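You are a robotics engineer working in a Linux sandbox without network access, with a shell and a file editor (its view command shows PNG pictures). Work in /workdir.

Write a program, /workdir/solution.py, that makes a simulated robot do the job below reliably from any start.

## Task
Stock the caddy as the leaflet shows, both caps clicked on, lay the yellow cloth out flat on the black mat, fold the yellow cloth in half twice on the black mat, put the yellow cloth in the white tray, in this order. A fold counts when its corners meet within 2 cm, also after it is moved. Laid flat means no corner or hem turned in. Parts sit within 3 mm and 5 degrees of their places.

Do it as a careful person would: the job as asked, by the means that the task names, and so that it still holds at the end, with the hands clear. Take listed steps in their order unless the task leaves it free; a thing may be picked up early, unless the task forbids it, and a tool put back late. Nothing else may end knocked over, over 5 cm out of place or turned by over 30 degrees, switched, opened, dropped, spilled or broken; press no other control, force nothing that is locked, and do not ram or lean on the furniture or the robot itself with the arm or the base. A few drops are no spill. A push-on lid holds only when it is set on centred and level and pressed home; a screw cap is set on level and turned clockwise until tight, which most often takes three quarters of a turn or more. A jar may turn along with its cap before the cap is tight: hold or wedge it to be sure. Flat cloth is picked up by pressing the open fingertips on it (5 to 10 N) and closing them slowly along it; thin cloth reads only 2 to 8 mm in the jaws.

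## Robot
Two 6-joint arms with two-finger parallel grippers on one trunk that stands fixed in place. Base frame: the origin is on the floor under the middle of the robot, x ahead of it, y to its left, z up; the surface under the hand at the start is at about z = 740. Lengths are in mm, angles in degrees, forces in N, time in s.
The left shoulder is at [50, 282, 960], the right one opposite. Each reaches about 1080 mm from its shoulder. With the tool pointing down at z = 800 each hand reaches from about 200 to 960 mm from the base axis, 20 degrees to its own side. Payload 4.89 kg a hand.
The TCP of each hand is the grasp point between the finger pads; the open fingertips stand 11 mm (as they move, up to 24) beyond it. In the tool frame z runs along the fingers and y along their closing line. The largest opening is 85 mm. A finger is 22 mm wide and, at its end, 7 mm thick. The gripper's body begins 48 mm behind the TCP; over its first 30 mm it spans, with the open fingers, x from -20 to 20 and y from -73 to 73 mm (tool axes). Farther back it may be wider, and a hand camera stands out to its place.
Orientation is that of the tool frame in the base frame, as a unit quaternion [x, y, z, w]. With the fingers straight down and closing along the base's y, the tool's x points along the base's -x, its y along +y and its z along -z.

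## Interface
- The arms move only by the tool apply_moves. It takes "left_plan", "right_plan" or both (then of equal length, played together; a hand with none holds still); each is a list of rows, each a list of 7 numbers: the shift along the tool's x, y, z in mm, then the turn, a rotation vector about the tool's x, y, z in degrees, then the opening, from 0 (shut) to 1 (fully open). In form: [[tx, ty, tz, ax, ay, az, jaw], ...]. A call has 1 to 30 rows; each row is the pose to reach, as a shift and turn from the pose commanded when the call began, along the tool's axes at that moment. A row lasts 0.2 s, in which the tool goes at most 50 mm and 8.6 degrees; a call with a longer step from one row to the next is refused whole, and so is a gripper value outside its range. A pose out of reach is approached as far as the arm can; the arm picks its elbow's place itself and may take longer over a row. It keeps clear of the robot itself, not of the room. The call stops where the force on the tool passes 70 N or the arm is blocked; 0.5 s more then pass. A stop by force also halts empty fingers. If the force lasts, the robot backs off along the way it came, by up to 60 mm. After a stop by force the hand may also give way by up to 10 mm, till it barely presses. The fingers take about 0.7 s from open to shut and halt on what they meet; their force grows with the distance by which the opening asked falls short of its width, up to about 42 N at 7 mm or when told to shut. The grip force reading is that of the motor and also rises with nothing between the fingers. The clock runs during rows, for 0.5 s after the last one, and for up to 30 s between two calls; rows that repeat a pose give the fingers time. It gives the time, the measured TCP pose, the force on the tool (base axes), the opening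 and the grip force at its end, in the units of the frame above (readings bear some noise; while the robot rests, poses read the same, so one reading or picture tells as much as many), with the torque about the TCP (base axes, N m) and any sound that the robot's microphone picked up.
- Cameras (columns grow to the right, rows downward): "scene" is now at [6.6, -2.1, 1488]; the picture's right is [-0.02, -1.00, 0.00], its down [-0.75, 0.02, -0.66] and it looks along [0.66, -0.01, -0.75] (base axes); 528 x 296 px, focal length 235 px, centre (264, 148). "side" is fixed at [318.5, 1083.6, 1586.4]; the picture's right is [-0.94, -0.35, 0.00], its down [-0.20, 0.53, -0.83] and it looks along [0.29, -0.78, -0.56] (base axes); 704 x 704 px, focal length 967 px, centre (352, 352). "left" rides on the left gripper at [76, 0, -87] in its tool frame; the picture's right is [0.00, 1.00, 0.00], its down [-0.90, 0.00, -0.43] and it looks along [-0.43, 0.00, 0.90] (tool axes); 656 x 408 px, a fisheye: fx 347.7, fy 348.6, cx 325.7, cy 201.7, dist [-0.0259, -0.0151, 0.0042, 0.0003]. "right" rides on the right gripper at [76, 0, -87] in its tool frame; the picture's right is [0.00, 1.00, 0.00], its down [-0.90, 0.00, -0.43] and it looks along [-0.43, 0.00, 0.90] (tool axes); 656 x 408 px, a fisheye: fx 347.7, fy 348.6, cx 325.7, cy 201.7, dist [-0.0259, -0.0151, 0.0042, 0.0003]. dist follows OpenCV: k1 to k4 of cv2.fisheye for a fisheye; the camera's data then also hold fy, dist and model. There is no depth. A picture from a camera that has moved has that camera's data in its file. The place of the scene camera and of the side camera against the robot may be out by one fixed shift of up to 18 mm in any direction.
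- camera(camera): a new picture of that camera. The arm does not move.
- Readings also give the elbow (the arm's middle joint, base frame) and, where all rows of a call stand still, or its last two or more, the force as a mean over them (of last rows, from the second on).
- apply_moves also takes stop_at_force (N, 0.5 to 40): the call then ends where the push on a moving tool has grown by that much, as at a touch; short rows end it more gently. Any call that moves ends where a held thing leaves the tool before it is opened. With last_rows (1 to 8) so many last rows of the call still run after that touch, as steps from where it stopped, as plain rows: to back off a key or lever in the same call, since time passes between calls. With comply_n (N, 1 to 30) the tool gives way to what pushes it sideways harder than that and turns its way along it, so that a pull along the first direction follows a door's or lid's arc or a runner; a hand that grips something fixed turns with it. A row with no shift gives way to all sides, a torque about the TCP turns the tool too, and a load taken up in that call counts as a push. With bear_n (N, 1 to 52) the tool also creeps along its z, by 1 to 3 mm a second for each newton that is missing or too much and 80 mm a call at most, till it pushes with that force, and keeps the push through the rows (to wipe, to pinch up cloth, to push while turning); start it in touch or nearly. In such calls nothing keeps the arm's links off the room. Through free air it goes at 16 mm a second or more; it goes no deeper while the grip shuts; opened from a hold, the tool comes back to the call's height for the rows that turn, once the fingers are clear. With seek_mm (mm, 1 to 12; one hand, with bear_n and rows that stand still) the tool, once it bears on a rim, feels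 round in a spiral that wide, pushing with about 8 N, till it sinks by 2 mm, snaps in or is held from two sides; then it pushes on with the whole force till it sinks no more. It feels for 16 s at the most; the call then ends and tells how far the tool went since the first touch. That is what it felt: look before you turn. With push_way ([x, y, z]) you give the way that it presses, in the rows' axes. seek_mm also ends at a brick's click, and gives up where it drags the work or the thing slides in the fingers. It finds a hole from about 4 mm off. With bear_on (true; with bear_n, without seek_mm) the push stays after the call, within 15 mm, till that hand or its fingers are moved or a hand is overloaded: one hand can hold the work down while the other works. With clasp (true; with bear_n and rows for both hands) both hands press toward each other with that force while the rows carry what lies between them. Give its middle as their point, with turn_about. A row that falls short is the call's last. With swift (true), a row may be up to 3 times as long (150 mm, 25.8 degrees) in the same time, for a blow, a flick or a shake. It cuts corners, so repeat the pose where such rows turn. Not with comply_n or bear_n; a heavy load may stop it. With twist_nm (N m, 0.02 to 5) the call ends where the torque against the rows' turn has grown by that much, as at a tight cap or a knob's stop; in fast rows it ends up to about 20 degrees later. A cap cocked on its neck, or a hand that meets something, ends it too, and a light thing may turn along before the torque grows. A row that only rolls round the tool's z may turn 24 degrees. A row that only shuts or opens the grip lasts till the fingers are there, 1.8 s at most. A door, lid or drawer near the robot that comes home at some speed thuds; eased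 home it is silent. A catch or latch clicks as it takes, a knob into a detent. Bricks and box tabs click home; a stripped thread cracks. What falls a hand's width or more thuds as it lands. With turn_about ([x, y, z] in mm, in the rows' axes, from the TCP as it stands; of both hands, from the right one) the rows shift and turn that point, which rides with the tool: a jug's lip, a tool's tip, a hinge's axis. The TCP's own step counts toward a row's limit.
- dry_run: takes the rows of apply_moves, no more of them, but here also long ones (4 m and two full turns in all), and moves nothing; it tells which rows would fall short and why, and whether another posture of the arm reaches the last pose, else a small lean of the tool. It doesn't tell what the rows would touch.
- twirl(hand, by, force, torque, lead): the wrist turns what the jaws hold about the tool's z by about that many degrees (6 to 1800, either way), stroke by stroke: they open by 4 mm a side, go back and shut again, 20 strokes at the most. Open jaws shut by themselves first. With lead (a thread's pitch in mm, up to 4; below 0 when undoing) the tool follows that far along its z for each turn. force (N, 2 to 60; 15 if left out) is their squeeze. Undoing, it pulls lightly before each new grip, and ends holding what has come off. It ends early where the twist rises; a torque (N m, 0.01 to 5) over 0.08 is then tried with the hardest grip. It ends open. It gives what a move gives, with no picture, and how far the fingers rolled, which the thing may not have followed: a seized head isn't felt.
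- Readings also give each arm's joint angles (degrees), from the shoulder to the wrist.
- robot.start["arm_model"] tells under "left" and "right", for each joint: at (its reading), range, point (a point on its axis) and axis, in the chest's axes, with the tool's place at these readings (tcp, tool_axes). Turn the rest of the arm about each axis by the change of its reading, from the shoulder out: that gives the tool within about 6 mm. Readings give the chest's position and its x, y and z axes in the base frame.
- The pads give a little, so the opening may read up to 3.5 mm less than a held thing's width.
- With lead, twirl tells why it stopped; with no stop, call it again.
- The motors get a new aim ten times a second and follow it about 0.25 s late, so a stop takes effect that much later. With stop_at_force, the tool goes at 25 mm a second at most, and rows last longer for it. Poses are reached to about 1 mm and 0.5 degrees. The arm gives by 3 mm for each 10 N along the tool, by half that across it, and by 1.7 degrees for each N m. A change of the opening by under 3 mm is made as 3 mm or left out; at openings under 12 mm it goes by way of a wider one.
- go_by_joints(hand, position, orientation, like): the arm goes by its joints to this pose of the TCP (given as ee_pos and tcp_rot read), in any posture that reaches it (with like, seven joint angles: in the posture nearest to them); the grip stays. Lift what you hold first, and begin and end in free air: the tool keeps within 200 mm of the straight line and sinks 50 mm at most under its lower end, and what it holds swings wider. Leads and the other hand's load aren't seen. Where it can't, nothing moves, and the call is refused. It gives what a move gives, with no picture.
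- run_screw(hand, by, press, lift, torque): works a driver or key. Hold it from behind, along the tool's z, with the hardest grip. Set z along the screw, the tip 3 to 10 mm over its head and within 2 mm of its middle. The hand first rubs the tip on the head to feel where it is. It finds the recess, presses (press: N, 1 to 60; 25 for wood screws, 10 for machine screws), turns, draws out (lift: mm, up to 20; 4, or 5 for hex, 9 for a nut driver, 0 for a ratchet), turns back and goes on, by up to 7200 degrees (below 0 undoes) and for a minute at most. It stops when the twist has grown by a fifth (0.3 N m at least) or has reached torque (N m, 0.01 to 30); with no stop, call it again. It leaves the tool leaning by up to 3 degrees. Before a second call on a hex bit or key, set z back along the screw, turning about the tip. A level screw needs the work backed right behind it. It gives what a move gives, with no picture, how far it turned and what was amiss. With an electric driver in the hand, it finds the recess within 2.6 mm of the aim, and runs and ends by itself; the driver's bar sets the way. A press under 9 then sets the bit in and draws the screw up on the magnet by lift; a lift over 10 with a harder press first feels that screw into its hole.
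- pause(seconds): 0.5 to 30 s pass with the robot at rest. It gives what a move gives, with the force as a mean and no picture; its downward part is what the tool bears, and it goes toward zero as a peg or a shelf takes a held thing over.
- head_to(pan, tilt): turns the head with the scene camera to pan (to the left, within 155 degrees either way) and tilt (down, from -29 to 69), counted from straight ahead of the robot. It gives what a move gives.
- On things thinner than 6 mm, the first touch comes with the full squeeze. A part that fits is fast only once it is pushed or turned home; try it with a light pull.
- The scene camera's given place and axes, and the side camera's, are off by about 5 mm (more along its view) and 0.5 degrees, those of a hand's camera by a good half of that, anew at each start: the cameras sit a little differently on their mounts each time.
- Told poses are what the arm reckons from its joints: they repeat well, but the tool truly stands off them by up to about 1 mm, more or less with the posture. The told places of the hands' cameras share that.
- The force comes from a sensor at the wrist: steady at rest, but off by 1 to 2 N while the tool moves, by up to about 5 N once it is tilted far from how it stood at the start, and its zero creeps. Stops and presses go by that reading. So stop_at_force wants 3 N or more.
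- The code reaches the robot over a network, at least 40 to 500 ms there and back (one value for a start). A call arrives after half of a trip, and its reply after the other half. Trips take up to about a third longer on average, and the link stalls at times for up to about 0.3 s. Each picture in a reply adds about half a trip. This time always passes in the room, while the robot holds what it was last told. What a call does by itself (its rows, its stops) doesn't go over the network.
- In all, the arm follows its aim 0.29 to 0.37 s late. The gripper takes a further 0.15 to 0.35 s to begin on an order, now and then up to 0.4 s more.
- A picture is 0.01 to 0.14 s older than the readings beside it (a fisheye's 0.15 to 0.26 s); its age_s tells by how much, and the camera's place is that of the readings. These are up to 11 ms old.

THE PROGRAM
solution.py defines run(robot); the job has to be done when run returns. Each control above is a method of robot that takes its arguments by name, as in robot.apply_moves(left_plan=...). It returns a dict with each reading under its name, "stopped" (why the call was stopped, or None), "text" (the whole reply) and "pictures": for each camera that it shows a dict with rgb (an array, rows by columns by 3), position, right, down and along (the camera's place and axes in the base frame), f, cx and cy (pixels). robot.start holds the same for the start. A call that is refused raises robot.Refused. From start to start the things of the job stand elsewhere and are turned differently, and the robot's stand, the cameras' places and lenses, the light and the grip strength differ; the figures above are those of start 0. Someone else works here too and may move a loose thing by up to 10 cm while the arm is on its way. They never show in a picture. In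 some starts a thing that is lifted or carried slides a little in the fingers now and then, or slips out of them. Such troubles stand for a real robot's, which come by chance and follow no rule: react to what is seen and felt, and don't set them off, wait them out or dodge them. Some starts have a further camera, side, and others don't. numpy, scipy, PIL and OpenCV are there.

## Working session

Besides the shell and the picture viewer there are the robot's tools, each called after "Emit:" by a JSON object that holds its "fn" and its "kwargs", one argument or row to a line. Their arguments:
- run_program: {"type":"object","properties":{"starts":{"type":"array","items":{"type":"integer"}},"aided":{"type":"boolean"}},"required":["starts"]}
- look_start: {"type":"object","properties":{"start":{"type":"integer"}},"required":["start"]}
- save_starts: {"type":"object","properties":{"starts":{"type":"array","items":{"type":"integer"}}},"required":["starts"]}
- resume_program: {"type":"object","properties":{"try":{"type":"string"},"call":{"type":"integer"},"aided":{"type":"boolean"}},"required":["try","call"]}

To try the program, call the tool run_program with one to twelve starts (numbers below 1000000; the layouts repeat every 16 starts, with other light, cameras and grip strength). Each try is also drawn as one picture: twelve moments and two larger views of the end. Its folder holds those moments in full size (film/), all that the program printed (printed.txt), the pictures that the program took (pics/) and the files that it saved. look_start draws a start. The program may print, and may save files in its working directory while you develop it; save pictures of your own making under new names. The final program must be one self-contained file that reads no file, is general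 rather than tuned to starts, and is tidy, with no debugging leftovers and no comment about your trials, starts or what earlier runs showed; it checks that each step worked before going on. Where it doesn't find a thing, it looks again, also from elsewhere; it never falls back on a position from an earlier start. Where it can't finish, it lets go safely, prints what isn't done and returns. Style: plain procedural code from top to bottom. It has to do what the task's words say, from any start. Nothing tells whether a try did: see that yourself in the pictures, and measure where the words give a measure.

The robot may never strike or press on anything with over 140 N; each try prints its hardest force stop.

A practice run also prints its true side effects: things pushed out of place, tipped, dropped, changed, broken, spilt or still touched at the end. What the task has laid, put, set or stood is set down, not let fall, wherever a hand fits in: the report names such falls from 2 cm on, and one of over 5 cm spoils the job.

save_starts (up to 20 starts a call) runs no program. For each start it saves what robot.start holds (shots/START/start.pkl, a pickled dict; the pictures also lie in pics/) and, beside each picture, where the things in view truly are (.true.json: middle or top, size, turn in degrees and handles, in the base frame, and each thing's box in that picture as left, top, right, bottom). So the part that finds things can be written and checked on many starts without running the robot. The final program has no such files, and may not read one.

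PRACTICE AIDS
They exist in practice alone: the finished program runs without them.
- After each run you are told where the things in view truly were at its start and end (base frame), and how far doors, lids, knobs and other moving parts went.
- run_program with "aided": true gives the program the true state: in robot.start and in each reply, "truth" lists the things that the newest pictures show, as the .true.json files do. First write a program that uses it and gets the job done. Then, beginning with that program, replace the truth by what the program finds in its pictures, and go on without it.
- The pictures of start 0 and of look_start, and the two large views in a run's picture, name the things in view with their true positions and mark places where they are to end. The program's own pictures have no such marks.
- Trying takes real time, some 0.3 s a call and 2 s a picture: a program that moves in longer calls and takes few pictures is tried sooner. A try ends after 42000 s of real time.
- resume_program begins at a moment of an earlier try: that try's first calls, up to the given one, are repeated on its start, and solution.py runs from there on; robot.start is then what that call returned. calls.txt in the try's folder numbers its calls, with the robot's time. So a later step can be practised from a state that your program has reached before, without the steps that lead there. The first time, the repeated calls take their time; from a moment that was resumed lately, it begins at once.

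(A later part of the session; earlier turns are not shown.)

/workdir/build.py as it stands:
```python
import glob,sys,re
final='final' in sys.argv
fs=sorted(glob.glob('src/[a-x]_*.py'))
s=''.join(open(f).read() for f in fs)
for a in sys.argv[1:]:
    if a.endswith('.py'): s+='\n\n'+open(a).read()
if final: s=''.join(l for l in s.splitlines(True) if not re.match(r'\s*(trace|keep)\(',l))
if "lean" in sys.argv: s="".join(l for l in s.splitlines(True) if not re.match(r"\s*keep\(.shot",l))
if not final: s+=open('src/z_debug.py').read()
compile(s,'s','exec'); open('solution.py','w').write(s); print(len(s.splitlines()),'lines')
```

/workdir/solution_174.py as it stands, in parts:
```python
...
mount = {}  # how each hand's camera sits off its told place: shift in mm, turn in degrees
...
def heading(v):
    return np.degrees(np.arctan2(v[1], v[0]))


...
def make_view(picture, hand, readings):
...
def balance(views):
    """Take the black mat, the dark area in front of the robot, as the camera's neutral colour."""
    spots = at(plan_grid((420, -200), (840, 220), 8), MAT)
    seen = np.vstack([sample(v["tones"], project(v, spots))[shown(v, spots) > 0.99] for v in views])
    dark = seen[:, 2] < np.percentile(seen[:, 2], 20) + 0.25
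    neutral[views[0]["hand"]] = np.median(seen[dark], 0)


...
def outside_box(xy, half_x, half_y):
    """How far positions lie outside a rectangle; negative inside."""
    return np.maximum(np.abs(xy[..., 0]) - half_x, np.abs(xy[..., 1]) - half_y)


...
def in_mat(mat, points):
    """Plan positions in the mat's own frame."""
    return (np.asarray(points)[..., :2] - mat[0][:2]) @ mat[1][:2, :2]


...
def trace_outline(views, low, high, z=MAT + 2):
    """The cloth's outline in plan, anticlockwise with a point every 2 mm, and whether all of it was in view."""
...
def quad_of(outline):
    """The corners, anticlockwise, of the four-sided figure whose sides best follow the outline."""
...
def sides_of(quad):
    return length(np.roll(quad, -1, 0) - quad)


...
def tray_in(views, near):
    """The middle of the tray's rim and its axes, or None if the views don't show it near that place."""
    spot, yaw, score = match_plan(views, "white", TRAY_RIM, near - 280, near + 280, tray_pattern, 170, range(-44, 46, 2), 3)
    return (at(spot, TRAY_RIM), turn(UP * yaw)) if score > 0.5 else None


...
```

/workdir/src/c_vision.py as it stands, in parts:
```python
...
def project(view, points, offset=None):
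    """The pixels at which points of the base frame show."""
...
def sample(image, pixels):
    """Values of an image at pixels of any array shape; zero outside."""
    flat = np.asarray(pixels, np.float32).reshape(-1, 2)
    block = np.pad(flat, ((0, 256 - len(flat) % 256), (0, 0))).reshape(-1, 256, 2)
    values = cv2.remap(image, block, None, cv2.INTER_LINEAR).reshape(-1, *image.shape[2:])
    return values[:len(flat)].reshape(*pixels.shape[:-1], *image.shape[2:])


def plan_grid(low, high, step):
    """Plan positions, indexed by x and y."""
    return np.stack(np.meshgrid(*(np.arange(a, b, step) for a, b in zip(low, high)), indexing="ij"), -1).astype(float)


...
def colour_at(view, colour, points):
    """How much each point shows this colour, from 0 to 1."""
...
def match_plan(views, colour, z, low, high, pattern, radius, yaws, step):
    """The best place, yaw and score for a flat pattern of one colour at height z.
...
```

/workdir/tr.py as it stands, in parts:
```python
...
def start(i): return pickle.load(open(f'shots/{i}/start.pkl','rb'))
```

View /workdir/v/b1037.png

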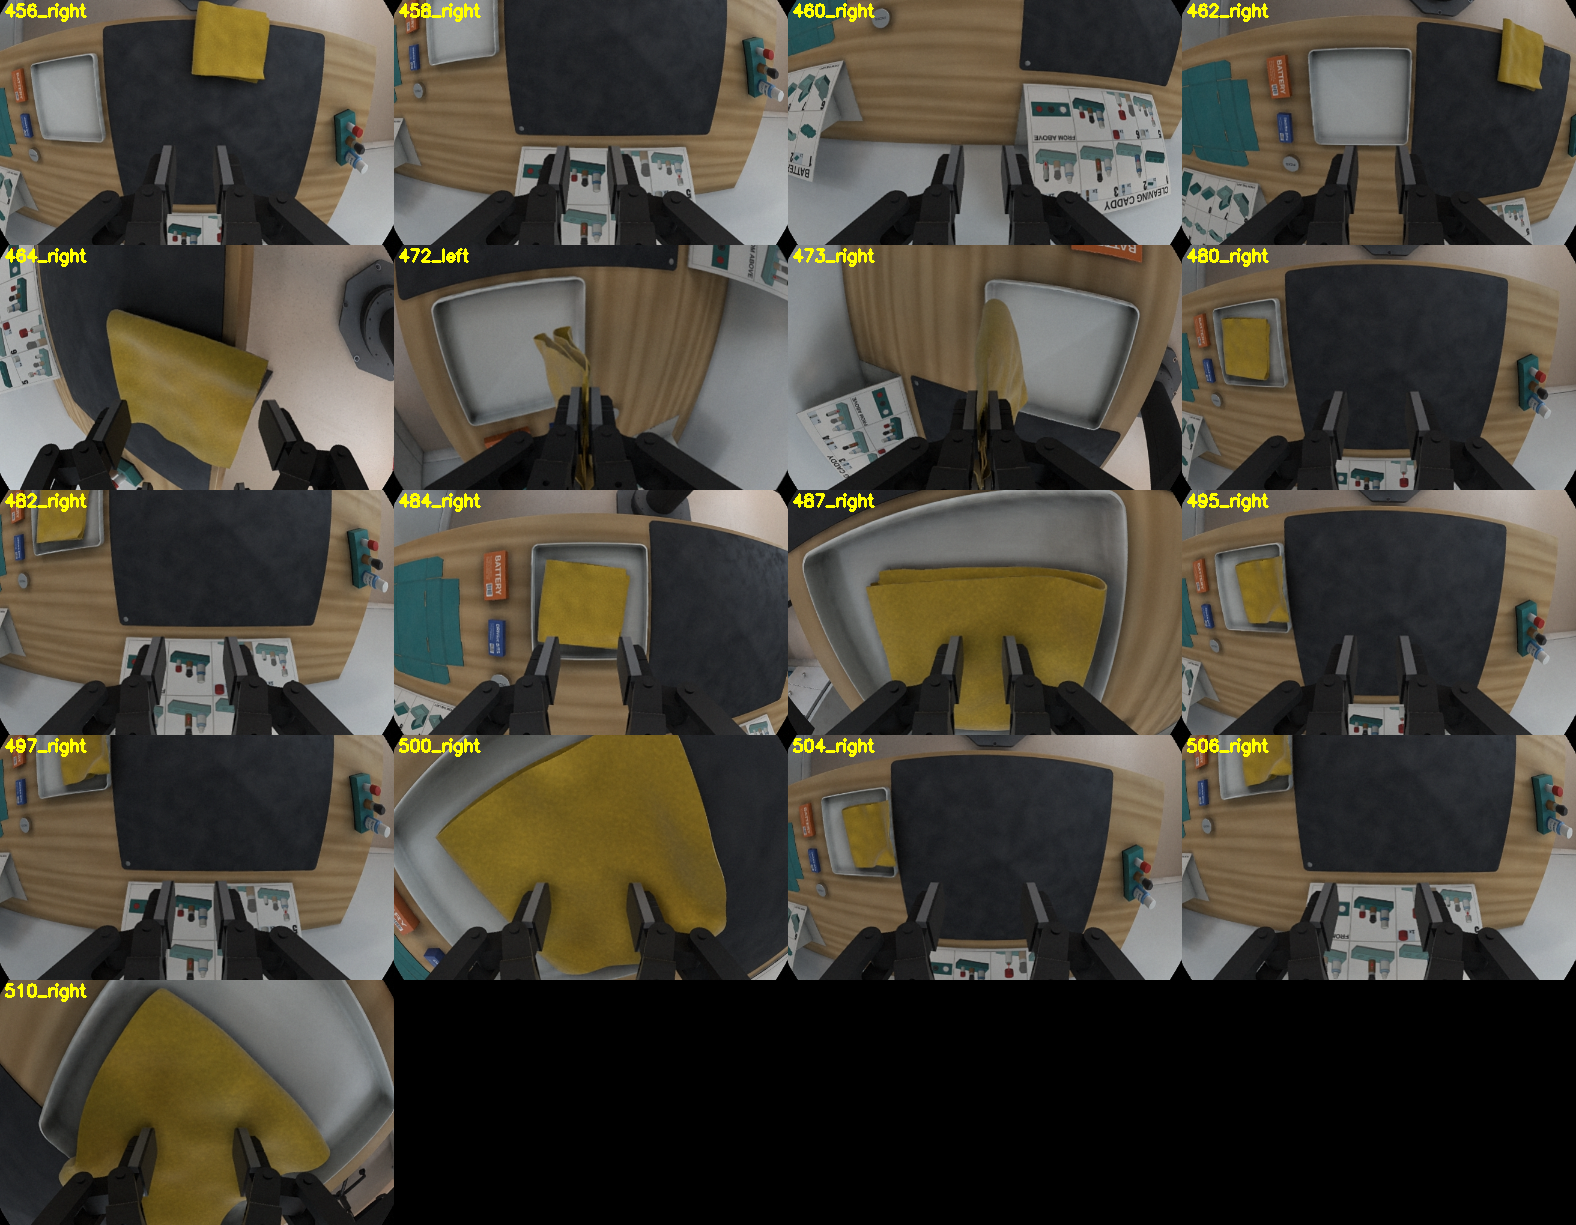

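```bash
cd /workdir && cmp solution.py solution_174.py && echo same && ls src && wc -l solution.py && grep -n "in_tray\|find_tray\|def put_away\|def fold_and_put_away\|def hang_over_tray\|def take_at_edge" src/*.py
```

```text
same
a_head.py
b_motion.py
c_vision.py
d_parts.py
e_caddy.py
f_outline.py
g_handle.py
h_edge.py
i_spread.py
j_fold.py
x_main.py
z_debug.py
1839 solution.py
src/g_handle.py:22:def find_tray(robot, mat):
src/h_edge.py:126:def take_at_edge(robot, room, outline):
src/j_fold.py:57:def hang_over_tray(robot, room):
src/j_fold.py:75:def put_away(robot, room, outline):
src/j_fold.py:77:    room["tray"] = find_tray(robot, room["mat"])
src/j_fold.py:86:def in_tray(tray, outline):
src/j_fold.py:90:def fold_and_put_away(robot, mat, caddy):
src/j_fold.py:94:    room = dict(mat=mat, caddy=caddy, tray=find_tray(robot, mat), lane=lane, middle=middle, tries=0, leeway=6.0)
src/j_fold.py:109:        elif in_tray(room["tray"], outline):
```

```bash
cd /workdir && cat src/j_fold.py
```

```text
# ---------------------------------------------------------------- folding and putting away

# Where a corner comes to lie from the left and the right fingertips that let it go: ahead (besides the overhang) and left.
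FIRST_LANDING = (6, 14), (1, -6)
SECOND_LANDING = (1, 17), (3, -19)


def corner_at(robot, hand, guess, outward):
    """Where a corner of the cloth lies by now, as the camera of a hand near it shows."""
    outline, _ = trace_outline([look(robot, hand)], guess - 70, guess + 70, MAT + 1)
    if outline is None:
        return guess
    corner = outline[(outline @ outward).argmax()]
    trace("corner", hand, corner, corner - guess)
    return corner if length(corner - guess) < 35 else guess


def fold_in_half(robot, room, outline):
    """One side goes over onto the opposite one. Past the top of the arc, each hand takes aim at its own corner."""
    quad = take_at_edge(robot, room, outline)
    if quad is None:
        return
    way, span = left_of(unit(quad[2] - quad[3])), span_now()
    starts = np.array([fingertips(hand)[:2] for hand in HANDS])
    overhang = TABLE_EDGE - in_mat(room["mat"], quad[:2])[:, :1]
    landing = overhang * way + np.array(FIRST_LANDING if span > 220 else SECOND_LANDING) @ [way, left_of(way)]
    outward = np.array([side * left_of(way) for side in SIDE.values()])

    def arc(corners, angles):
        ends = corners - landing
        stations = []
        for a in angles:
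            left, right = (starts + ends - np.cos(a) * (ends - starts)) / 2
            apart = min(length(left - right), span + 7 * (span > 220))
            middle = (left + right) / 2 if span > 220 else left + apart / 2 * unit(right - left)
            stations.append(side_by_side(at(middle, MAT + 11 + 70 * np.sin(a)), heading(left - right) - 90, np.interp(a, [0.7, 2.6], [TILT, -15]), apart))
        return carry(robot, through(stations), step=25, ease=2, settle=1)

    if arc(quad[:1:-1], np.linspace(0.35, 2.1, 6)):
        corners = np.array([corner_at(robot, *aim) for aim in zip(HANDS, quad[:1:-1], way + outward)])
        if arc(corners, np.linspace(2.45, np.pi, 3)):
            keep("shot", [look(robot, "right")])
            jaws(robot, HANDS, 45)


def over_tray(tray, x, z):
    """Poses of both hands over the tray, leaning toward the robot as their reach needs and their shoulders allow."""
    for lean in (25, 30, 20, 35, 15, 40, 10, 45, 5, 50, 0, 55, 60):
        poses = side_by_side(at(on_mat(tray, x, 0), MAT + z), heading(tray[1][:, 0]), lean)
        if not cramped(poses) and all(overreach(hand, place, axes[:, 2]) < 0 for hand, (place, axes) in poses.items()):
            return poses
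    raise Stuck("the white tray is out of reach")


def hang_over_tray(robot, room):
    """Lift the cloth and bring it over the tray, wherever that is by then. True if it hangs there."""
    mat = room["mat"]
    held = (fingertips("left") + fingertips("right")) / 2
    lift = [side_by_side(held + mat[1] @ [x, 0, z], heading(mat[1][:, 0]), lean) for x, z, lean in ((25, 70, 25), (100, 175, 15))]
    if not carry(robot, through(lift), step=25, ease=3):
        return False
    keep("shot", [look(robot, hand) for hand in HANDS])
    for _ in range(3):
        if not carry(robot, through([over_tray(room["tray"], 30, 185)]), step=25, ease=4, settle=2):
            return False
        before = room["tray"]
        room["tray"] = tray_in([look(robot, hand) for hand in HANDS], before[0][:2]) or before
        if length(room["tray"][0] - before[0]) < 15:
            break
    return True


def put_away(robot, room, outline):
    """Take the folded cloth by its hems, let it hang, and lay it into the tray with its crease first."""
    room["tray"] = find_tray(robot, room["mat"])
    if take_at_edge(robot, room, outline) is not None and hang_over_tray(robot, room):
        laying = [over_tray(room["tray"], x, z) for x, z in ((74, 160), (74, 120), (8, 82), (-25, 44), (-37, 14))]
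        if carry(robot, through(laying), step=15, ease=3):
            jaws(robot, HANDS, 36)
            away = [room["tray"][1] @ [x, 0, z] for x, z in ((-20, 3), (-30, 30), (-10, 90))]
            go_through(robot, {hand: [(pose(hand)[0] + step,) for step in away] for hand in HANDS}, step=10)


def in_tray(tray, outline):
    return outside_box(in_mat(tray, outline), TRAY_HALF, TRAY_HALF).max() < -1


def fold_and_put_away(robot, mat, caddy):
    """Each step is judged by how the cloth lies after it. After a spoilt one the cloth is laid out afresh."""
    lane = lane_of(mat)
    middle = at(on_mat(mat, np.clip(620 - mat[0][0], -60, 45), lane[0] + 20), MAT), mat[1]
    room = dict(mat=mat, caddy=caddy, tray=find_tray(robot, mat), lane=lane, middle=middle, tries=0, leeway=6.0)
    outline, folds = see_cloth(robot, mat), 0
    for _ in range(24):
        if folds == 0:
            outline = spread_cloth(robot, room, outline)
        trace("DO", ["fold1", "fold2", "tray"][folds])
        if folds < 2:
            fold_in_half(robot, room, outline)
        else:
            put_away(robot, room, outline)
        outline = stand_back(robot, mat)
        if folds < 2 and lies_folded(outline, folds + 1) and on_the_mat(mat, outline):
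            folds += 1
        elif not (folds and lies_folded(outline, folds)):
            folds = 0
        elif in_tray(room["tray"], outline):
            return
    raise Stuck("the cloth could not be folded and put in the tray")
```

```bash
cd /workdir && sed -n 1,45p src/g_handle.py && sed -n 120,165p src/h_edge.py && grep -n "TRAY_HALF\|TRAY_" src/*.py | head -20 && ls -d */174* 2>/dev/null | head -20; cat t34.py
```

```text
# ---------------------------------------------------------------- handling the cloth

TRAY_HALF = 102.5
TRAY_RIM = 764.0
BITE = 42.0  # how much cloth a pinch gathers into the jaws


def tray_pattern(xy):
    out = outside_box(xy, TRAY_HALF, TRAY_HALF)
    return np.where((out > -30) & (out < 12), -np.sign(out), 0)


def tray_in(views, near):
    """The middle of the tray's rim and its axes, or None if the views don't show it near that place."""
    spot, yaw, score = match_plan(views, "white", TRAY_RIM, near - 280, near + 280, tray_pattern, 170, range(-44, 46, 2), 3)
    trace("tray", spot, yaw, score)
    return (at(spot, TRAY_RIM), turn(UP * yaw)) if score > 0.5 else None


def find_tray(robot, mat):
    for x, y in ((-70, -365), (-130, -440), (20, -300)):
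        spot = on_mat(mat, x, y)
        for _ in range(2):
            rise(robot, ["right"], 900)
            tray = tray_in([look_from(robot, "right", at(spot, 1120), 0, 22)], spot)
            if tray is None:
                break
            if length(tray[0][:2] - spot) < 50:
                return tray
            spot = tray[0][:2]
    raise Stuck("the white tray was not found")


def off_caddy(room, points):
    return outside_box(in_mat(room["caddy"], points), *CADDY_HALF)


def awkwardness(room, hand, points):
    """How far points lie out of a hand's reach, off the table or too near to what stands on it."""
    x, y = in_mat(room["mat"], points).T
    off_rim = np.abs(outside_box(in_mat(room["tray"], points), TRAY_HALF, TRAY_HALF))
    limits = [overreach(hand, at(points, 840)), -MAT_HALF[0] + 12 - x, x - np.where(y > -330, 220, 300), -480 - y,
              4 * (30 - off_rim), 4 * (60 - off_caddy(room, points))]
    quad = quad_toward(outline, mat[1][:2, 0])
    width, extent = sides_of(quad)[:2]
    fresh_fold = extent < 220 and (width > 220 or in_mat(mat, quad[0])[0] > TABLE_EDGE + 60)
    return np.roll(quad, 1, 0) if fresh_fold else quad


def take_at_edge(robot, room, outline):
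    """Bring a side of the cloth over the table's edge and take it. Gives where the cloth's corners lay, or None."""
    mat = room["mat"]
    quad = side_to_take(mat, outline)
    width, extent = sides_of(quad).reshape(2, 2).mean(0)
    for _ in range(5):
        # An overhang droops and a creased hem stands up, so the corners of that side are reckoned from the other two.
        quad[:2] = quad[:1:-1] + (extent if extent < 220 else CLOTH + 5) * unit(quad[:2].sum(0) - quad[2:].sum(0))
        overhang = TABLE_EDGE - in_mat(mat, quad[:2])[:, 0]
        trace("edge", overhang, in_mat(mat, quad[:2].mean(0))[1], room["lane"])
        if overhang.min() < OVERHANG - 9 or overhang.max() > OVERHANG + 12:
            if not tow_to_edge(robot, room, outline, quad):
                break
        elif take_side(robot, mat, outline):
            return quad
        outline = stand_back(robot, mat)
        quad = quad_toward(outline, mat[1][:2, 0])
        if abs(sides_of(quad)[2] - width) > 20:
            break
    return None
src/g_handle.py:5:TRAY_HALF = 102.5
src/g_handle.py:6:TRAY_RIM = 764.0
src/g_handle.py:11:    out = outside_box(xy, TRAY_HALF, TRAY_HALF)
src/g_handle.py:17:    spot, yaw, score = match_plan(views, "white", TRAY_RIM, near - 280, near + 280, tray_pattern, 170, range(-44, 46, 2), 3)
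src/g_handle.py:19:    return (at(spot, TRAY_RIM), turn(UP * yaw)) if score > 0.5 else None
src/g_handle.py:43:    off_rim = np.abs(outside_box(in_mat(room["tray"], points), TRAY_HALF, TRAY_HALF))
src/i_spread.py:272:    lowest = TRAY_RIM + 76 + 80 * (off_caddy(room, end[:2]) < 90)
src/j_fold.py:87:    return outside_box(in_mat(tray, outline), TRAY_HALF, TRAY_HALF).max() < -1
runs/174_start1036
runs/174_start1037
runs/174_start1038
runs/174_start1039
runs/174_start1040
runs/174_start1041
runs/174_start1042
runs/174_start1043
runs/174_start1044
runs/174_start1045
runs/174_start1046
runs/174_start1047
exec(open('audit.py').read().split("    print(st,")[0]+"""    print(st,' '.join('%d:%.2f'%s[:2]+('(%.0f|%.0f)'%(S.turned_in(s[2]),S.sides_of(S.quad_of(s[2])).min()) if s[1]>0.85 else '') for s in states))
""")
```

```bash
cd /workdir && cat x_e22.py && cat src/x_main.py && D=$(ls -d */174_start1037 174_start1037 2>/dev/null | head -1) && echo $D && grep -n -i "stop\|force" $D/calls.txt | cut -c1-220 | tail -30; sed -n 405,450p $D/calls.txt | cut -c1-160; cat $D/printed.txt | tail -5
```

```text
def run(robot):
    note(robot.start)
    for hand in HANDS: asked[hand], mount[hand] = FULL, np.zeros(6)
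    T = {t["name"]: t for t in robot.camera(camera="scene")["truth"]}
    park(robot, ["right"]); find_mat(robot, "left"); park(robot, ["left"])
    mat = find_mat(robot, "right")
    c = T["cleaning caddy"]
    room = dict(mat=mat, lane=lane_of(mat), caddy=(np.array(c["centre"], float), turn(UP * c["yaw"])))
    room.update(middle=(at(on_mat(mat, np.clip(620 - mat[0][0], -60, 45), room["lane"][0] + 20), MAT), mat[1]), tries=99)
    o = smooth_corners(robot, room)
    try: o = spread_cloth(robot, room, o)
    except Stuck: trace("END stuck")
    trace("END", turned_in(o))


# ---------------------------------------------------------------- the job

def empty_hands(robot, mat):
    """Set down whatever the hands hold and take them clear."""
    if any(holds(name) for name in PARTS):
        spot = on_mat(mat, *FREE_SPOT)
        rise(robot, ["left"], 940)
        go(robot, "left", at(spot, 940))
        come_down(robot, at(spot, MAT + 25), CARRY)
        let_go(robot)
    leave_cloth(robot, mat, [hand for hand in HANDS if has_cloth(hand)])
    park(robot, HANDS)


def run(robot):
    note(robot.start)
    for hand in HANDS:
        asked[hand], mount[hand] = FULL, np.zeros(6)
    mat, undone = None, ["stocking the caddy", "laying out the cloth, folding it and putting it in the tray"]
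    try:
        park(robot, ["right"])
        mat = find_mat(robot, "left")
        caddy = stock_caddy(robot, mat)
        undone.pop(0)
        park(robot, ["left"])
        find_mat(robot, "right")
        fold_and_put_away(robot, mat, caddy)
        print("Done.")
    except (Stuck, robot.Refused) as trouble:
        print("Stopped: %s. Not done: %s." % (trouble, "; ".join(undone)))
    try:
        empty_hands(robot, mat)
    except robot.Refused as trouble:
        print("The hands could not be taken clear:", trouble)
runs/174_start1037
405 955.6 s apply_moves
406 955.9 s camera
407 959.1 s apply_moves
408 959.4 s camera
409 962.5 s apply_moves
410 962.9 s camera
411 968.6 s apply_moves
412 968.9 s camera
413 972.0 s apply_moves
414 974.6 s apply_moves
415 978.9 s apply_moves
416 981.1 s apply_moves
417 984.2 s apply_moves
418 989.6 s apply_moves
419 989.9 s camera
420 990.4 s camera
421 995.5 s apply_moves
422 998.1 s apply_moves
423 1001.5 s apply_moves
424 1002.8 s apply_moves
425 1007.4 s apply_moves
426 1011.7 s apply_moves
427 1012.0 s camera
428 1014.5 s apply_moves
429 1014.9 s camera
430 1018.3 s apply_moves
431 1018.6 s camera
432 1023.3 s apply_moves
433 1025.9 s apply_moves
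434 1026.2 s camera
435 1029.2 s apply_moves
436 1031.0 s apply_moves
437 1033.8 s apply_moves
438 1036.1 s apply_moves
439 1037.2 s apply_moves
440 1040.7 s apply_moves
441 1041.1 s camera
442 1043.6 s apply_moves
443 1044.0 s camera
444 1047.5 s apply_moves
445 1050.1 s apply_moves
446 1050.5 s camera
447 1053.0 s apply_moves
448 1054.2 s apply_moves
449 1057.2 s apply_moves
450 1057.5 s camera
Done.
```

```bash
cd /workdir && cat audit.py && grep -n "def see_cloth" -A32 src/*.py | cut -d- -f3- | cut -c1-190 && grep -n "def stand_back" -A14 src/*.py | cut -d- -f3- | cut -c1-190; ls runs/174_start1037/pics | awk -F_ '$1>=455 && $1<=497' | grep png | tr '\n' ' '; ls runs/174_start1037
```

```text
"""audit.py RUN [starts]: top views of the last flat / once folded / twice folded / final state of unaided tries"""
import sys,glob,json,numpy as np,cv2,importlib.util
spec=importlib.util.spec_from_file_location('S','solution_118.py'); S=importlib.util.module_from_spec(spec); spec.loader.exec_module(S)
np.set_printoptions(precision=0,suppress=True,linewidth=200)
from scipy.spatial.transform import Rotation
def load(f):
    j=json.load(open(f)); j['rgb']=cv2.imread(f[:-4]+'png')[...,::-1].copy()
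    A=np.array([j['right'],j['down'],j['along']]).T
    T=np.array([[0,1,0],[-0.9028,0,-0.4302],[-0.4302,0,0.9028]]).T
    R=Rotation.from_matrix(A@T.T)
    rd={'right_ee_pos':np.array(j['position'])-R.as_matrix()@S.CAMERA,'right_tcp_rot':R.as_quat(),'right_width':60}
    return S.make_view(j,'right',rd)
S.mount['right']=np.zeros(6)
rows=[]
for d in sorted(glob.glob('runs/%s_*'%sys.argv[1])):
    st=d.split('start')[1]
    if sys.argv[2:] and st not in sys.argv[2:]: continue
    fs=sorted(glob.glob(d+'/pics/*_right.json'),key=lambda f:int(f.split('/')[-1].split('_')[0]))[1:]
    S.balance([load(f) for f in fs[:2]])
    G=[];last=-9
    for f in fs:
        n=int(f.split('/')[-1].split('_')[0])
        if abs(json.load(open(f))['position'][2]-1170)<3:
            if n-last>3: G.append([])
            G[-1].append((n,f)); last=n
    states=[]
    for g in G:
        V=[load(f) for _,f in g]
        o,_=S.trace_outline(V,np.array([250,-700]),np.array([1200,500]))
        if o is None: continue
        c=(o.min(0)+o.max(0))/2; gr=S.at(S.plan_grid(c-190,c+191,1.9)[:200,:200],S.MAT+2)
        w=[S.shown(v,gr)*S.unit(v['position']-gr)[...,2]**16+1e-12 for v in V]
        im=(sum(a[...,None]*S.sample(v['rgb'],S.project(v,gr)) for a,v in zip(w,V))/sum(w)[...,None]).astype(np.uint8)[::-1,::-1,::-1].copy()
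        cv2.putText(im,'%s:%d'%(st,g[0][0]),(2,12),0,0.4,(0,0,255),1)
        states.append((g[0][0],S.area_of(o)/290**2,o,im))
    print(st,' '.join('%d:%.2f'%s[:2] for s in states))
    flat=[k for k,s in enumerate(states) if s[1]>0.94 and S.turned_in(s[2])<22]
    if not flat: continue
    k=flat[-1]
    if k-1 in flat and states[k-1][1]>states[k][1]-0.01: k-=1
    half=[j for j in range(k,len(states)) if states[j][1]<0.62][:1]; q=[j for j in range(k,len(states)) if states[j][1]<0.35][:1]
    print('    flat',states[k][0],'turned_in %.1f'%S.turned_in(states[k][2]),S.sides_of(S.quad_of(states[k][2])),*[S.sides_of(S.quad_of(states[j][2])) for j in half+q])
    ims=[states[j][3] for j in [k]+half+q+[-1]]
    rows.append(np.hstack((ims+[np.zeros_like(ims[0])]*4)[:4]))
if len(rows)%2: rows.append(np.zeros_like(rows[0]))
cv2.imwrite('v/audit.png',np.vstack([np.hstack(rows[i:i+2]) for i in range(0,len(rows),2)]))
src/f_outline.py:38:def see_cloth(robot, mat, hand="right"):
    """The cloth's outline, from as many views as it takes to see all of it."""
    views, outline = [], None
    for x, y, pitch in ((-170, 50 * SIDE[hand], 5), (-10, 70 * SIDE[hand], 0), (50, -330, -12), (-170, -330, 5), (-60, 150, -10)):
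        if hand == "right" or y > -200:
            rise(robot, [hand], 900)
            views.append(look_from(robot, hand, at(on_mat(mat, x, y), 1170), 0, pitch))
            outline, whole = trace_outline(views, mat[0][:2] - [330, 600], mat[0][:2] + [560, 450])
            if whole and len(views) > 1:
                break
    if outline is None:
        raise Stuck("the yellow cloth was not found")
    trace("outline", len(views), whole, area_of(outline) / CLOTH ** 2, in_mat(mat, outline).min(0), in_mat(mat, outline).max(0))
    keep("outline", (views, outline))
    return outline


def corners_of(outline):
    """The outline's sharp corners: their index, place, the ways of the sides before and after, and their angle."""
    before, after = np.roll(outline, 18, 0) - outline, np.roll(outline, -18, 0) - outline
    angles = (heading(before.T) - heading(after.T)) % 360
    sharpest = angles <= np.min([np.roll(angles, k) for k in range(-12, 13)], 0)
    corners = []
    for i in np.flatnonzero(sharpest & (angles < 128)):
        sides = [outline[(i + way * np.arange(6, 31)) % len(outline)] for way in (-1, 1)]
        back, ahead = (unit(side[-8:].mean(0) - side[:8].mean(0)) for side in sides)
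        corners.append(dict(index=i, place=outline[i], back=back, ahead=ahead, angle=(heading(back) - heading(ahead)) % 360))
    return corners


def stretch_of(outline, first, last):
    return outline[np.arange(first, first + (last - first) % len(outline) + 1) % len(outline)]

src/i_spread.py:347:def stand_back(robot, mat):
    """Let go of the cloth and see how it lies."""
    leave_cloth(robot, mat, HANDS)
    park(robot, ["left"])
    return see_cloth(robot, mat)
456_right.png 458_right.png 460_right.png 462_right.png 464_right.png 472_left.png 473_right.png 480_right.png 482_right.png 484_right.png 487_right.png 495_right.png 497_right.png calls.txt
film
film.png
pics
printed.txt
solution.py
```

```bash
cd /workdir && cat > t40.py <<'EOF'
import sys,glob,json,numpy as np,cv2,importlib.util
from multiprocessing import Pool
spec=importlib.util.spec_from_file_location('S','solution_174.py'); S=importlib.util.module_from_spec(spec); spec.loader.exec_module(S)
np.set_printoptions(precision=0,suppress=True,linewidth=200)
from scipy.spatial.transform import Rotation
def load(f):
    j=json.load(open(f)); j['rgb']=cv2.imread(f[:-4]+'png')[...,::-1].copy()
    h='left' if 'left' in f else 'right'
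    A=np.array([j['right'],j['down'],j['along']]).T
    T=np.array([[0,1,0],[-0.9028,0,-0.4302],[-0.4302,0,0.9028]]).T
    R=Rotation.from_matrix(A@T.T)
    rd={h+'_ee_pos':np.array(j['position'])-R.as_matrix()@S.CAMERA,h+'_tcp_rot':R.as_quat(),h+'_width':60}
    return S.make_view(j,h,rd)
S.mount['right']=np.zeros(6);S.mount['left']=np.zeros(6)
num=lambda f:int(f.split('/')[-1].split('_')[0])
d='runs/174_start1037'
for h in('left','right'):
    fs=sorted(glob.glob(d+'/pics/*_%s.json'%h),key=num)[1:]
    S.balance([load(f) for f in fs[:2]])
P={num(f):f for f in glob.glob(d+'/pics/*.json') if num(f)>0}
for n in sorted(P):
    if 425<n<512: print(n,P[n].split('_')[-1][:-5],np.array(json.load(open(P[n]))['position']))
V=[load(P[n]) for n in (480,482,484)]
o,_=S.trace_outline(V,np.array([250,-700]),np.array([1200,500]))
c=o.mean(0); print('cloth',c,S.sides_of(S.quad_of(o)))
for ns in [(n,) for n in sorted(P) if 400<n<490 and abs(json.load(open(P[n]))['position'][2]-1120)<3]+[(472,473),(484,)]:
    t=S.tray_in([load(P[n]) for n in ns],c)
    print(ns, None if t is None else (t[0],round(S.heading(t[1][:,0])),'margin %.1f'%S.outside_box(S.in_mat(t,o),S.TRAY_HALF,S.TRAY_HALF).max()))
EOF
time timeout 200 python3 t40.py
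```

```text
427 right [ 307. -198.  866.]
433 left [566.  68. 916.]
434 right [ 544. -206.  917.]
440 right [ 432.  -66. 1170.]
442 right [ 592.  -86. 1170.]
444 right [ 527. -380. 1119.]
448 right [566.  30. 865.]
456 right [ 431.  -64. 1171.]
458 right [ 591.  -87. 1170.]
460 right [ 649. -347. 1170.]
462 right [ 429. -344. 1171.]
464 right [ 309. -118.  866.]
472 left [ 518. -243. 1020.]
473 right [ 517. -516. 1022.]
480 right [ 430.  -64. 1169.]
482 right [ 592.  -87. 1171.]
484 right [ 527. -380. 1120.]
487 right [ 551. -292.  866.]
495 right [ 432.  -65. 1170.]
497 right [ 591.  -87. 1171.]
500 right [ 473. -301.  863.]
504 right [ 432.  -66. 1170.]
506 right [ 591.  -86. 1170.]
510 right [ 588. -392.  863.]
cloth [ 541. -397.] [148. 152. 146. 153.]
(444,) (array([ 534., -380.,  764.]), 0, 'margin 1.5')
(484,) None
(472, 473) (array([ 528., -377.,  764.]), 0, 'margin 4.5')
(484,) None
real	0m2.397s
user	0m1.780s
sys	0m0.293s
```

```bash
cd /workdir && cat > t41.py <<'EOF'
exec(open('t40.py').read().split("d='runs/174_start1037'")[0])
def one(d):
    fs=sorted(glob.glob(d+'/pics/*_right.json'),key=num)[1:]
    S.balance([load(f) for f in fs[:2]])
    ls=sorted(glob.glob(d+'/pics/*_left.json'),key=num)[1:]
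    S.balance([load(f) for f in ls[:2]])
    P={num(f):f for f in fs+ls}
    pos={n:np.array(json.load(open(f))['position']) for n,f in P.items()}
    out=[]
    for n in sorted(P):
        if 'left' in P[n] and n+1 in P and 'right' in P[n+1] and 980<pos[n][2]<1060 and pos[n][1]<-120 and n>200:
            later=[m for m in sorted(P) if m>n+1]
            g=[]
            for m in later:
                if abs(pos[m][2]-1170)<3: g.append(m)
                else: break
            if not g: continue
            V=[load(P[m]) for m in g]
            o,_=S.trace_outline(V,np.array([250,-700]),np.array([1200,500]))
            t=S.tray_in([load(P[n]),load(P[n+1])],o.mean(0))
            if t is None: out.append((d[-4:],n,'no tray')); continue
            r=[]
            for z in (None,750,756):
                oo=S.trace_outline(V,np.array([250,-700]),np.array([1200,500]),*([z] if z else []))[0]
                q=S.in_mat(t,oo); r.append('%5.1f %s %s'%(S.outside_box(q,S.TRAY_HALF,S.TRAY_HALF).max(),q.min(0),q.max(0)))
            out.append((d[-4:],n,len(g),' | '.join(r)))
    return out
with Pool(4) as p:
    for o in p.map(one,sorted(sum((glob.glob('runs/%s_*'%r) for r in sys.argv[1:]),[]))):
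        for l in o: print(*l)
EOF
grep -n "def trace_outline" -A24 src/f_outline.py | cut -c1-180; grep -n "^MAT\b\|^MAT =" src/*.py; ls runs | grep start10 | cut -d_ -f1 | sort -u | tr '\n' ' '; time timeout 200 python3 t41.py $(ls runs | grep "start10[0-9][0-9]" | cut -d_ -f1 | sort -u)
```

```text
21:def trace_outline(views, low, high, z=MAT + 2):
22-    """The cloth's outline in plan, anticlockwise with a point every 2 mm, and whether all of it was in view."""
23-    grid = at(plan_grid(low, high, 1.5), z)
24-    seen = sum(shown(view, grid) for view in views)
25-    weights = [shown(view, grid) * unit(view["position"] - grid)[..., 2] ** 16 for view in views]
26-    yellow = sum(w * colour_at(view, "yellow", grid) for w, view in zip(weights, views)) / (sum(weights) + 1e-12)
27-    blobs = cv2.findContours(np.uint8(cv2.GaussianBlur(yellow, (0, 0), 0.7).T > 0.5), cv2.RETR_EXTERNAL, cv2.CHAIN_APPROX_NONE)[0]
28-    cells = max(blobs, key=cv2.contourArea)[:, 0] if blobs else None
29-    if cells is None or cv2.contourArea(cells) < 900:
30-        return None, False
31-    whole = (cv2.erode(np.uint8(seen > 0.5), np.ones((7, 7)))[tuple(cells.T)] == 0).sum() < 4
32-    points = np.mean([np.roll(grid[tuple(cells.T)][:, :2], k, 0) for k in (-1, 0, 1)], 0)
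33-    points = points if area_of(points) > 0 else points[::-1]
34-    along = np.r_[0, np.cumsum(length(np.diff(points, axis=0)))]
35-    return np.transpose([np.interp(np.arange(0, along[-1], 2), along, column) for column in points.T]), whole
36-
37-
38-def see_cloth(robot, mat, hand="right"):
39-    """The cloth's outline, from as many views as it takes to see all of it."""
40-    views, outline = [], None
41-    for x, y, pitch in ((-170, 50 * SIDE[hand], 5), (-10, 70 * SIDE[hand], 0), (50, -330, -12), (-170, -330, 5), (-60, 150, -10)):
42-        if hand == "right" or y > -200:
43-            rise(robot, [hand], 900)
44-            views.append(look_from(robot, hand, at(on_mat(mat, x, y), 1170), 0, pitch))
45-            outline, whole = trace_outline(views, mat[0][:2] - [330, 600], mat[0][:2] + [560, 450])
src/a_head.py:8:MAT = 742.0
019 118 135 136 137 138 139 140 141 142 143 144 145 146 147 148 149 150 151 152 153 154 155 157 158 159 160 161 162 166 168 174 multiprocessing.pool.RemoteTraceback: 
"""
Traceback (most recent call last):
  File "/workdir/t41.py", line 4, in one
    S.balance([load(f) for f in fs[:2]])
    ~~~~~~~~~^^^^^^^^^^^^^^^^^^^^^^^^^^^
  File "/workdir/solution_174.py", line 260, in balance
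    seen = np.vstack([sample(v["tones"], project(v, spots))[shown(v, spots) > 0.99] for v in views])
ValueError: need at least one array to concatenate
"""

The above exception was the direct cause of the following exception:

Traceback (most recent call last):
  File "/workdir/t41.py", line 29, in <module>
    for o in p.map(one,sorted(sum((glob.glob('runs/%s_*'%r) for r in sys.argv[1:]),[]))):
             ~~~~~^^^^^^^^^^^^^^^^^^^^^^^^^^^^^^^^^^^^^^^^^^^^^^^^^^^^^^^^^^^^^^^^^^^^^^
ValueError: need at least one array to concatenate

real	0m34.998s
user	0m56.320s
sys	0m8.856s
```

```bash
cd /workdir && timeout 60 python3 t41.py 174 2>&1 | tail -20; cat > x_e30.py <<'EOF'
def run(robot):
    print("time", robot.start["time_s"])
EOF
python3 build.py x_e30.py
```

```text
1036 451 2  -7.4 [-63. -95.] [87. 61.] | -13.3 [-64. -89.] [86. 65.] | -16.3 [-64. -84.] [86. 68.]
1037 472 2   4.7 [ -67. -107.] [86. 64.] |  -1.3 [ -67. -101.] [86. 67.] |  -7.3 [-69. -95.] [84. 70.]
1037 770 2  -4.6 [-60. -98.] [88. 61.] |  -9.1 [-60. -93.] [88. 64.] | -14.4 [-62. -87.] [88. 67.]
1038 425 2  -8.5 [-59. -94.] [89. 64.] | -14.1 [-59. -88.] [88. 67.] | -14.7 [-60. -83.] [88. 71.]
1039 473 2 -12.0 [-63. -90.] [89. 70.] | -13.7 [-62. -85.] [89. 74.] | -14.3 [-62. -79.] [88. 77.]
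1040 435 2  -5.9 [-62. -97.] [85. 60.] | -10.9 [-63. -92.] [85. 64.] | -16.6 [-63. -86.] [85. 67.]
1041 413 2  -4.3 [-65. -98.] [87. 61.] |  -9.8 [-65. -93.] [86. 64.] | -15.6 [-65. -87.] [85. 68.]
1042 438 2 -10.9 [-61. -92.] [91. 67.] | -11.6 [-61. -86.] [91. 70.] | -12.2 [-62. -80.] [90. 74.]
1043 406 2 -15.0 [-62. -87.] [88. 65.] | -15.9 [-61. -82.] [87. 68.] | -16.3 [-62. -76.] [86. 72.]
1044 514 2  -8.8 [-64. -94.] [85. 65.] | -14.5 [-63. -88.] [85. 69.] | -18.5 [-63. -82.] [84. 72.]
1046 424 2  -7.2 [-68. -95.] [80. 62.] | -12.8 [-69. -90.] [80. 65.] | -18.5 [-69. -84.] [79. 69.]
1047 517 2  -8.9 [-62. -94.] [83. 62.] | -14.9 [-63. -88.] [83. 66.] | -19.4 [-64. -83.] [83. 70.]
1943 lines
```

Emit:
{"fn": "resume_program", "kwargs": {
  "try": "174_start1037",
  "call": 1
}}

```text
start 1037: the program ran to its end; ended at 2 s after 0 calls; force stops 0; side effects: none; picture: runs/175_start1037/film.png
truly, at the start (base frame, mm): cleaning caddy middle [632.0, 345.0, 756.0], turned -159.0 degrees; screen spray middle [446.0, 381.0, 792.0], turned 48.0 degrees; dusting brush middle [457.0, 293.0, 787.0], turned -67.0 degrees; swab tube middle [377.0, 400.0, 773.0], turned -48.0 degrees; spray cap middle [508.0, 278.0, 754.0], turned -163.0 degrees; swab tube top middle [502.0, 353.0, 750.0], turned 119.0 degrees; yellow cloth middle [763.0, -336.0, 758.0], its own corners [[743.0, -331.0, 741.0], [867.0, -298.0, 742.0], [777.0, -389.0, 743.0], [666.0, -419.0, 741.0]], 25% lying open; black mat top [602.0, -15.0, 742.0], turned -90.0 degrees; white tray top [530.0, -380.0, 744.0], turned -90.0 degrees; white tray middle [530.0, -380.0, 752.0], turned -90.0 degrees; bit packet middle [598.0, -560.0, 748.0], turned -4.0 degrees; pick tin middle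 [693.0, -561.0, 748.0], turned -90.0 degrees; battery packet middle [478.0, -559.0, 748.0], turned 3.0 degrees
truly, at the end (base frame, mm): cleaning caddy middle [632.0, 345.0, 756.0], turned -159.0 degrees; screen spray middle [446.0, 381.0, 792.0], turned 48.0 degrees; dusting brush middle [457.0, 293.0, 787.0], turned -67.0 degrees; swab tube middle [377.0, 400.0, 773.0], turned -48.0 degrees; spray cap middle [508.0, 278.0, 754.0], turned -163.0 degrees; swab tube top middle [502.0, 353.0, 750.0], turned 119.0 degrees; yellow cloth middle [763.0, -336.0, 758.0], its own corners [[743.0, -331.0, 741.0], [867.0, -298.0, 742.0], [777.0, -389.0, 743.0], [666.0, -419.0, 741.0]], 25% lying open; black mat top [602.0, -15.0, 742.0], turned -90.0 degrees; white tray top [530.0, -380.0, 744.0], turned -90.0 degrees; white tray middle [530.0, -380.0, 752.0], turned -90.0 degrees; battery packet middle [478.0, -559.0, 748.0], turned 3.0 degrees; bit packet middle [598.0, -560.0, 748.0], turned -4.0 degrees; teal kit box inner wall middle [573.0, -684.0, 741.0], turned to -0.0 degrees (shut 90.0, open 0.0); pick tin middle [693.0, -561.0, 748.0], turned -90.0 degrees; teal kit box right front ear middle [444.0, -741.0, 741.0], turned to -0.0 degrees (shut 90.0, open 0.0); teal kit box wall top middle [572.0, -713.0, 741.0], turned to -0.0 degrees (shut 90.0, open 0.0)
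truly, parts that move: teal kit box inner wall turns from 90 (shut) to 0 (open) degrees: -0 at the start, -0 to -0 on the way, -0 at the end; teal kit box right front ear turns from 90 (shut) to 0 (open) degrees: -0 at the start, -0 to -0 on the way, -0 at the end; teal kit box wall top turns from 90 (shut) to 0 (open) degrees: -0 at the start, -0 to -0 on the way, -0 at the end
time 2.0
```

```bash
cd /workdir && cp solution_174.py solution.py && cmp solution.py runs/174_start1037/solution.py && echo restored
```

```text
restored
```

```bash
cd /workdir && grep -n "def match_plan" -A26 src/c_vision.py | cut -c1-190; grep -n "def look_from" -A16 src/*.py | cut -d- -f3- | cut -c1-190; grep -n "def lies_folded" -A14 src/*.py | cut -d- -f3- | cut -c1-190; grep -n "def colour_at" -B2 -A22 src/c_vision.py | cut -c1-190; grep -n "def spread_cloth" -A48 src/i_spread.py | cut -c1-190
cat > t42.py <<'EOF'
exec(open('t40.py').read().split("P={num")[0])
P={num(f):f for f in glob.glob(d+'/pics/*.json') if num(f)>0}
for n in (444,484):
    v=load(P[n]); near=np.array([528.,-377])
    print(n,S.match_plan([v],"white",S.TRAY_RIM,near-280,near+280,S.tray_pattern,170,range(-44,46,2),3))
o,w=S.trace_outline([v],near-250,near+250,756); print(w,o.min(0)-[530,-380],o.max(0)-[530,-380],S.sides_of(S.quad_of(o)))
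g=S.at(S.plan_grid(near-180,near+180,1),764)
a=S.sample(v['rgb'],S.project(v,g)).astype(np.uint8)[::-1,::-1,::-1]
b=np.uint8(255*np.clip(S.colour_at(v,'white',g),0,1))[::-1,::-1]
cv2.imwrite('v/t42.png',np.hstack([a,np.dstack([b]*3)]))
EOF
python3 t42.py
```

```text
203:def match_plan(views, colour, z, low, high, pattern, radius, yaws, step):
204-    """The best place, yaw and score for a flat pattern of one colour at height z.
205-
206-    pattern gives, for positions in the thing's own frame, 1 where the colour belongs, -1 where it doesn't, else 0.
207-    """
208-    grid = plan_grid(low, high, step)
209-    seen = sum(shown(view, at(grid, z)) for view in views)
210-    image = (2 * sum(colour_at(view, colour, at(grid, z)) for view in views) - seen) / np.maximum(seen, 1)
211-    reach = step * np.ceil(radius / step)
212-    around = plan_grid((-reach, -reach), (reach + 1, reach + 1), step)
213-    best = None, 0.0, -1.0
214-    for yaw in yaws:
215-        kernel = pattern(around @ turn(UP * yaw)[:2, :2]).astype(np.float32)
216-        kernel /= np.where(kernel > 0, 2 * (kernel > 0).sum(), 2 * (kernel < 0).sum())
217-        score = cv2.filter2D(image, -1, kernel, borderType=cv2.BORDER_CONSTANT)
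218-        if score.max() > best[2]:
219-            best = grid[np.unravel_index(score.argmax(), score.shape)], yaw, score.max()
220-    return best
221-
222-
223-def outside_box(xy, half_x, half_y):
224-    """How far positions lie outside a rectangle; negative inside."""
225-    return np.maximum(np.abs(xy[..., 0]) - half_x, np.abs(xy[..., 1]) - half_y)
226-
227-
228-# ---------------------------------------------------------------- the mat
229-
src/c_vision.py:28:def look_from(robot, hand, place, yaw, pitch=0.0):
    """Put the hand's camera at this place, or as near as it reaches, and take a picture."""
    axes = down(yaw, pitch)
    place = place - axes @ CAMERA
    while overreach(hand, place, axes[:, 2]) > 0:
        place = place + 10 * at(unit(ARM_BASE[hand] - place[:2]), 0)
    go(robot, hand, place, axes, settle=2)
    return look(robot, hand)


def look_both_ways(robot, hand, spot, z):
    """Two opposite views of one spot, which between them show how the camera sits on the hand."""
    yaws = middle_yaw(hand, spot) + np.array([-85, 85])
    if lean_and_yaw(hand, *pose(hand))[3] > yaws.mean():
        yaws = yaws[::-1]
    return [look_from(robot, hand, at(spot[:2] - CAMERA[0] * toward(yaw), z), yaw) for yaw in yaws]

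src/f_outline.py:115:def lies_folded(outline, folds):
    """Whether the outline is that of the cloth folded in half so often. Layers that are askew make it too large."""
    quad = quad_of(outline)
    halves = CLOTH / 2 + 3
    surplus = np.sort(sides_of(quad)) - [halves, halves, *[CLOTH if folds == 1 else halves] * 2]
    ragged = max(abs(depth_in(quad, point)) for point in outline)
    blunt = max(-depth_in(outline, corner) for corner in quad)
    trace("folded?", folds, surplus, ragged, blunt)
    return -20 < surplus.min() and surplus.max() < 18 and ragged < 16 and blunt < 20


def still_there(view, outline, place):
    """Whether the cloth near a place still lies as the outline has it."""
    spots = plan_grid(place[:2] - 70, place[:2] + 71, 10).reshape(-1, 2)
    depths = np.array([depth_in(outline, spot) for spot in spots])
98-
99-
100:def colour_at(view, colour, points):
101-    """How much each point shows this colour, from 0 to 1."""
102-    if colour not in view:
103-        tone = view["tones"] - neutral[view["hand"]]
104-        share = view["clear"].copy()
105-        for k, limits in enumerate(COLOURS[colour]):
106-            for none, full in limits:
107-                share *= ramp(tone[..., k], none, full)
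108-        view[colour] = share
109-    return sample(view[colour], project(view, points))
110-
111-
112-def shown(view, points):
113-    return colour_at(view, "clear", points)
114-
115-
116-def edge_pixels(view, points, tangents):
117-    pixels = project(view, points)
118-    return pixels, unit(project(view, points + 0.1 * tangents) - pixels)[..., ::-1] * [1, -1]
119-
120-
121-def edge_support(view, points, tangents):
122-    """How clearly the picture has edges along these points, summed over their last axis."""
327:def spread_cloth(robot, room, outline):
328-    """Work on the cloth till it lies flat on the mat. If nearly so, it is turned over before it is opened afresh. Gives its outline."""
329-    turns, leeway = 0, 9.5
330-    while not (lies_flat(outline, leeway) and on_the_mat(room["mat"], outline)):
331-        leeway = min(leeway + 0.6 * nearly_open(outline), 20)
332-        turns = turns + 1 if turns < 2 and near_hem_is_open(room["mat"], outline) else 0
333-        if turns:
334-            trace("DO hem")
335-            turn_over(robot, room, outline)
336-        elif room["tries"] < 12:
337-            trace("DO open")
338-            if take_anywhere(robot, room, outline, room["tries"]):
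339-                open_out(robot, room)
340-            room["tries"] += 1
341-        else:
342-            raise Stuck("the cloth could not be laid out flat")
343-        outline = smooth_corners(robot, room)
344-    return outline
345-
346-
347-def stand_back(robot, mat):
348-    """Let go of the cloth and see how it lies."""
349-    leave_cloth(robot, mat, HANDS)
350-    park(robot, ["left"])
351-    return see_cloth(robot, mat)
444 (array([ 533., -381.]), 0, np.float32(0.7630684))
484 (array([ 533., -381.]), 0, np.float32(0.5472591))
False [-70. -92.] [86. 70.] [143. 145. 142. 149.]
```

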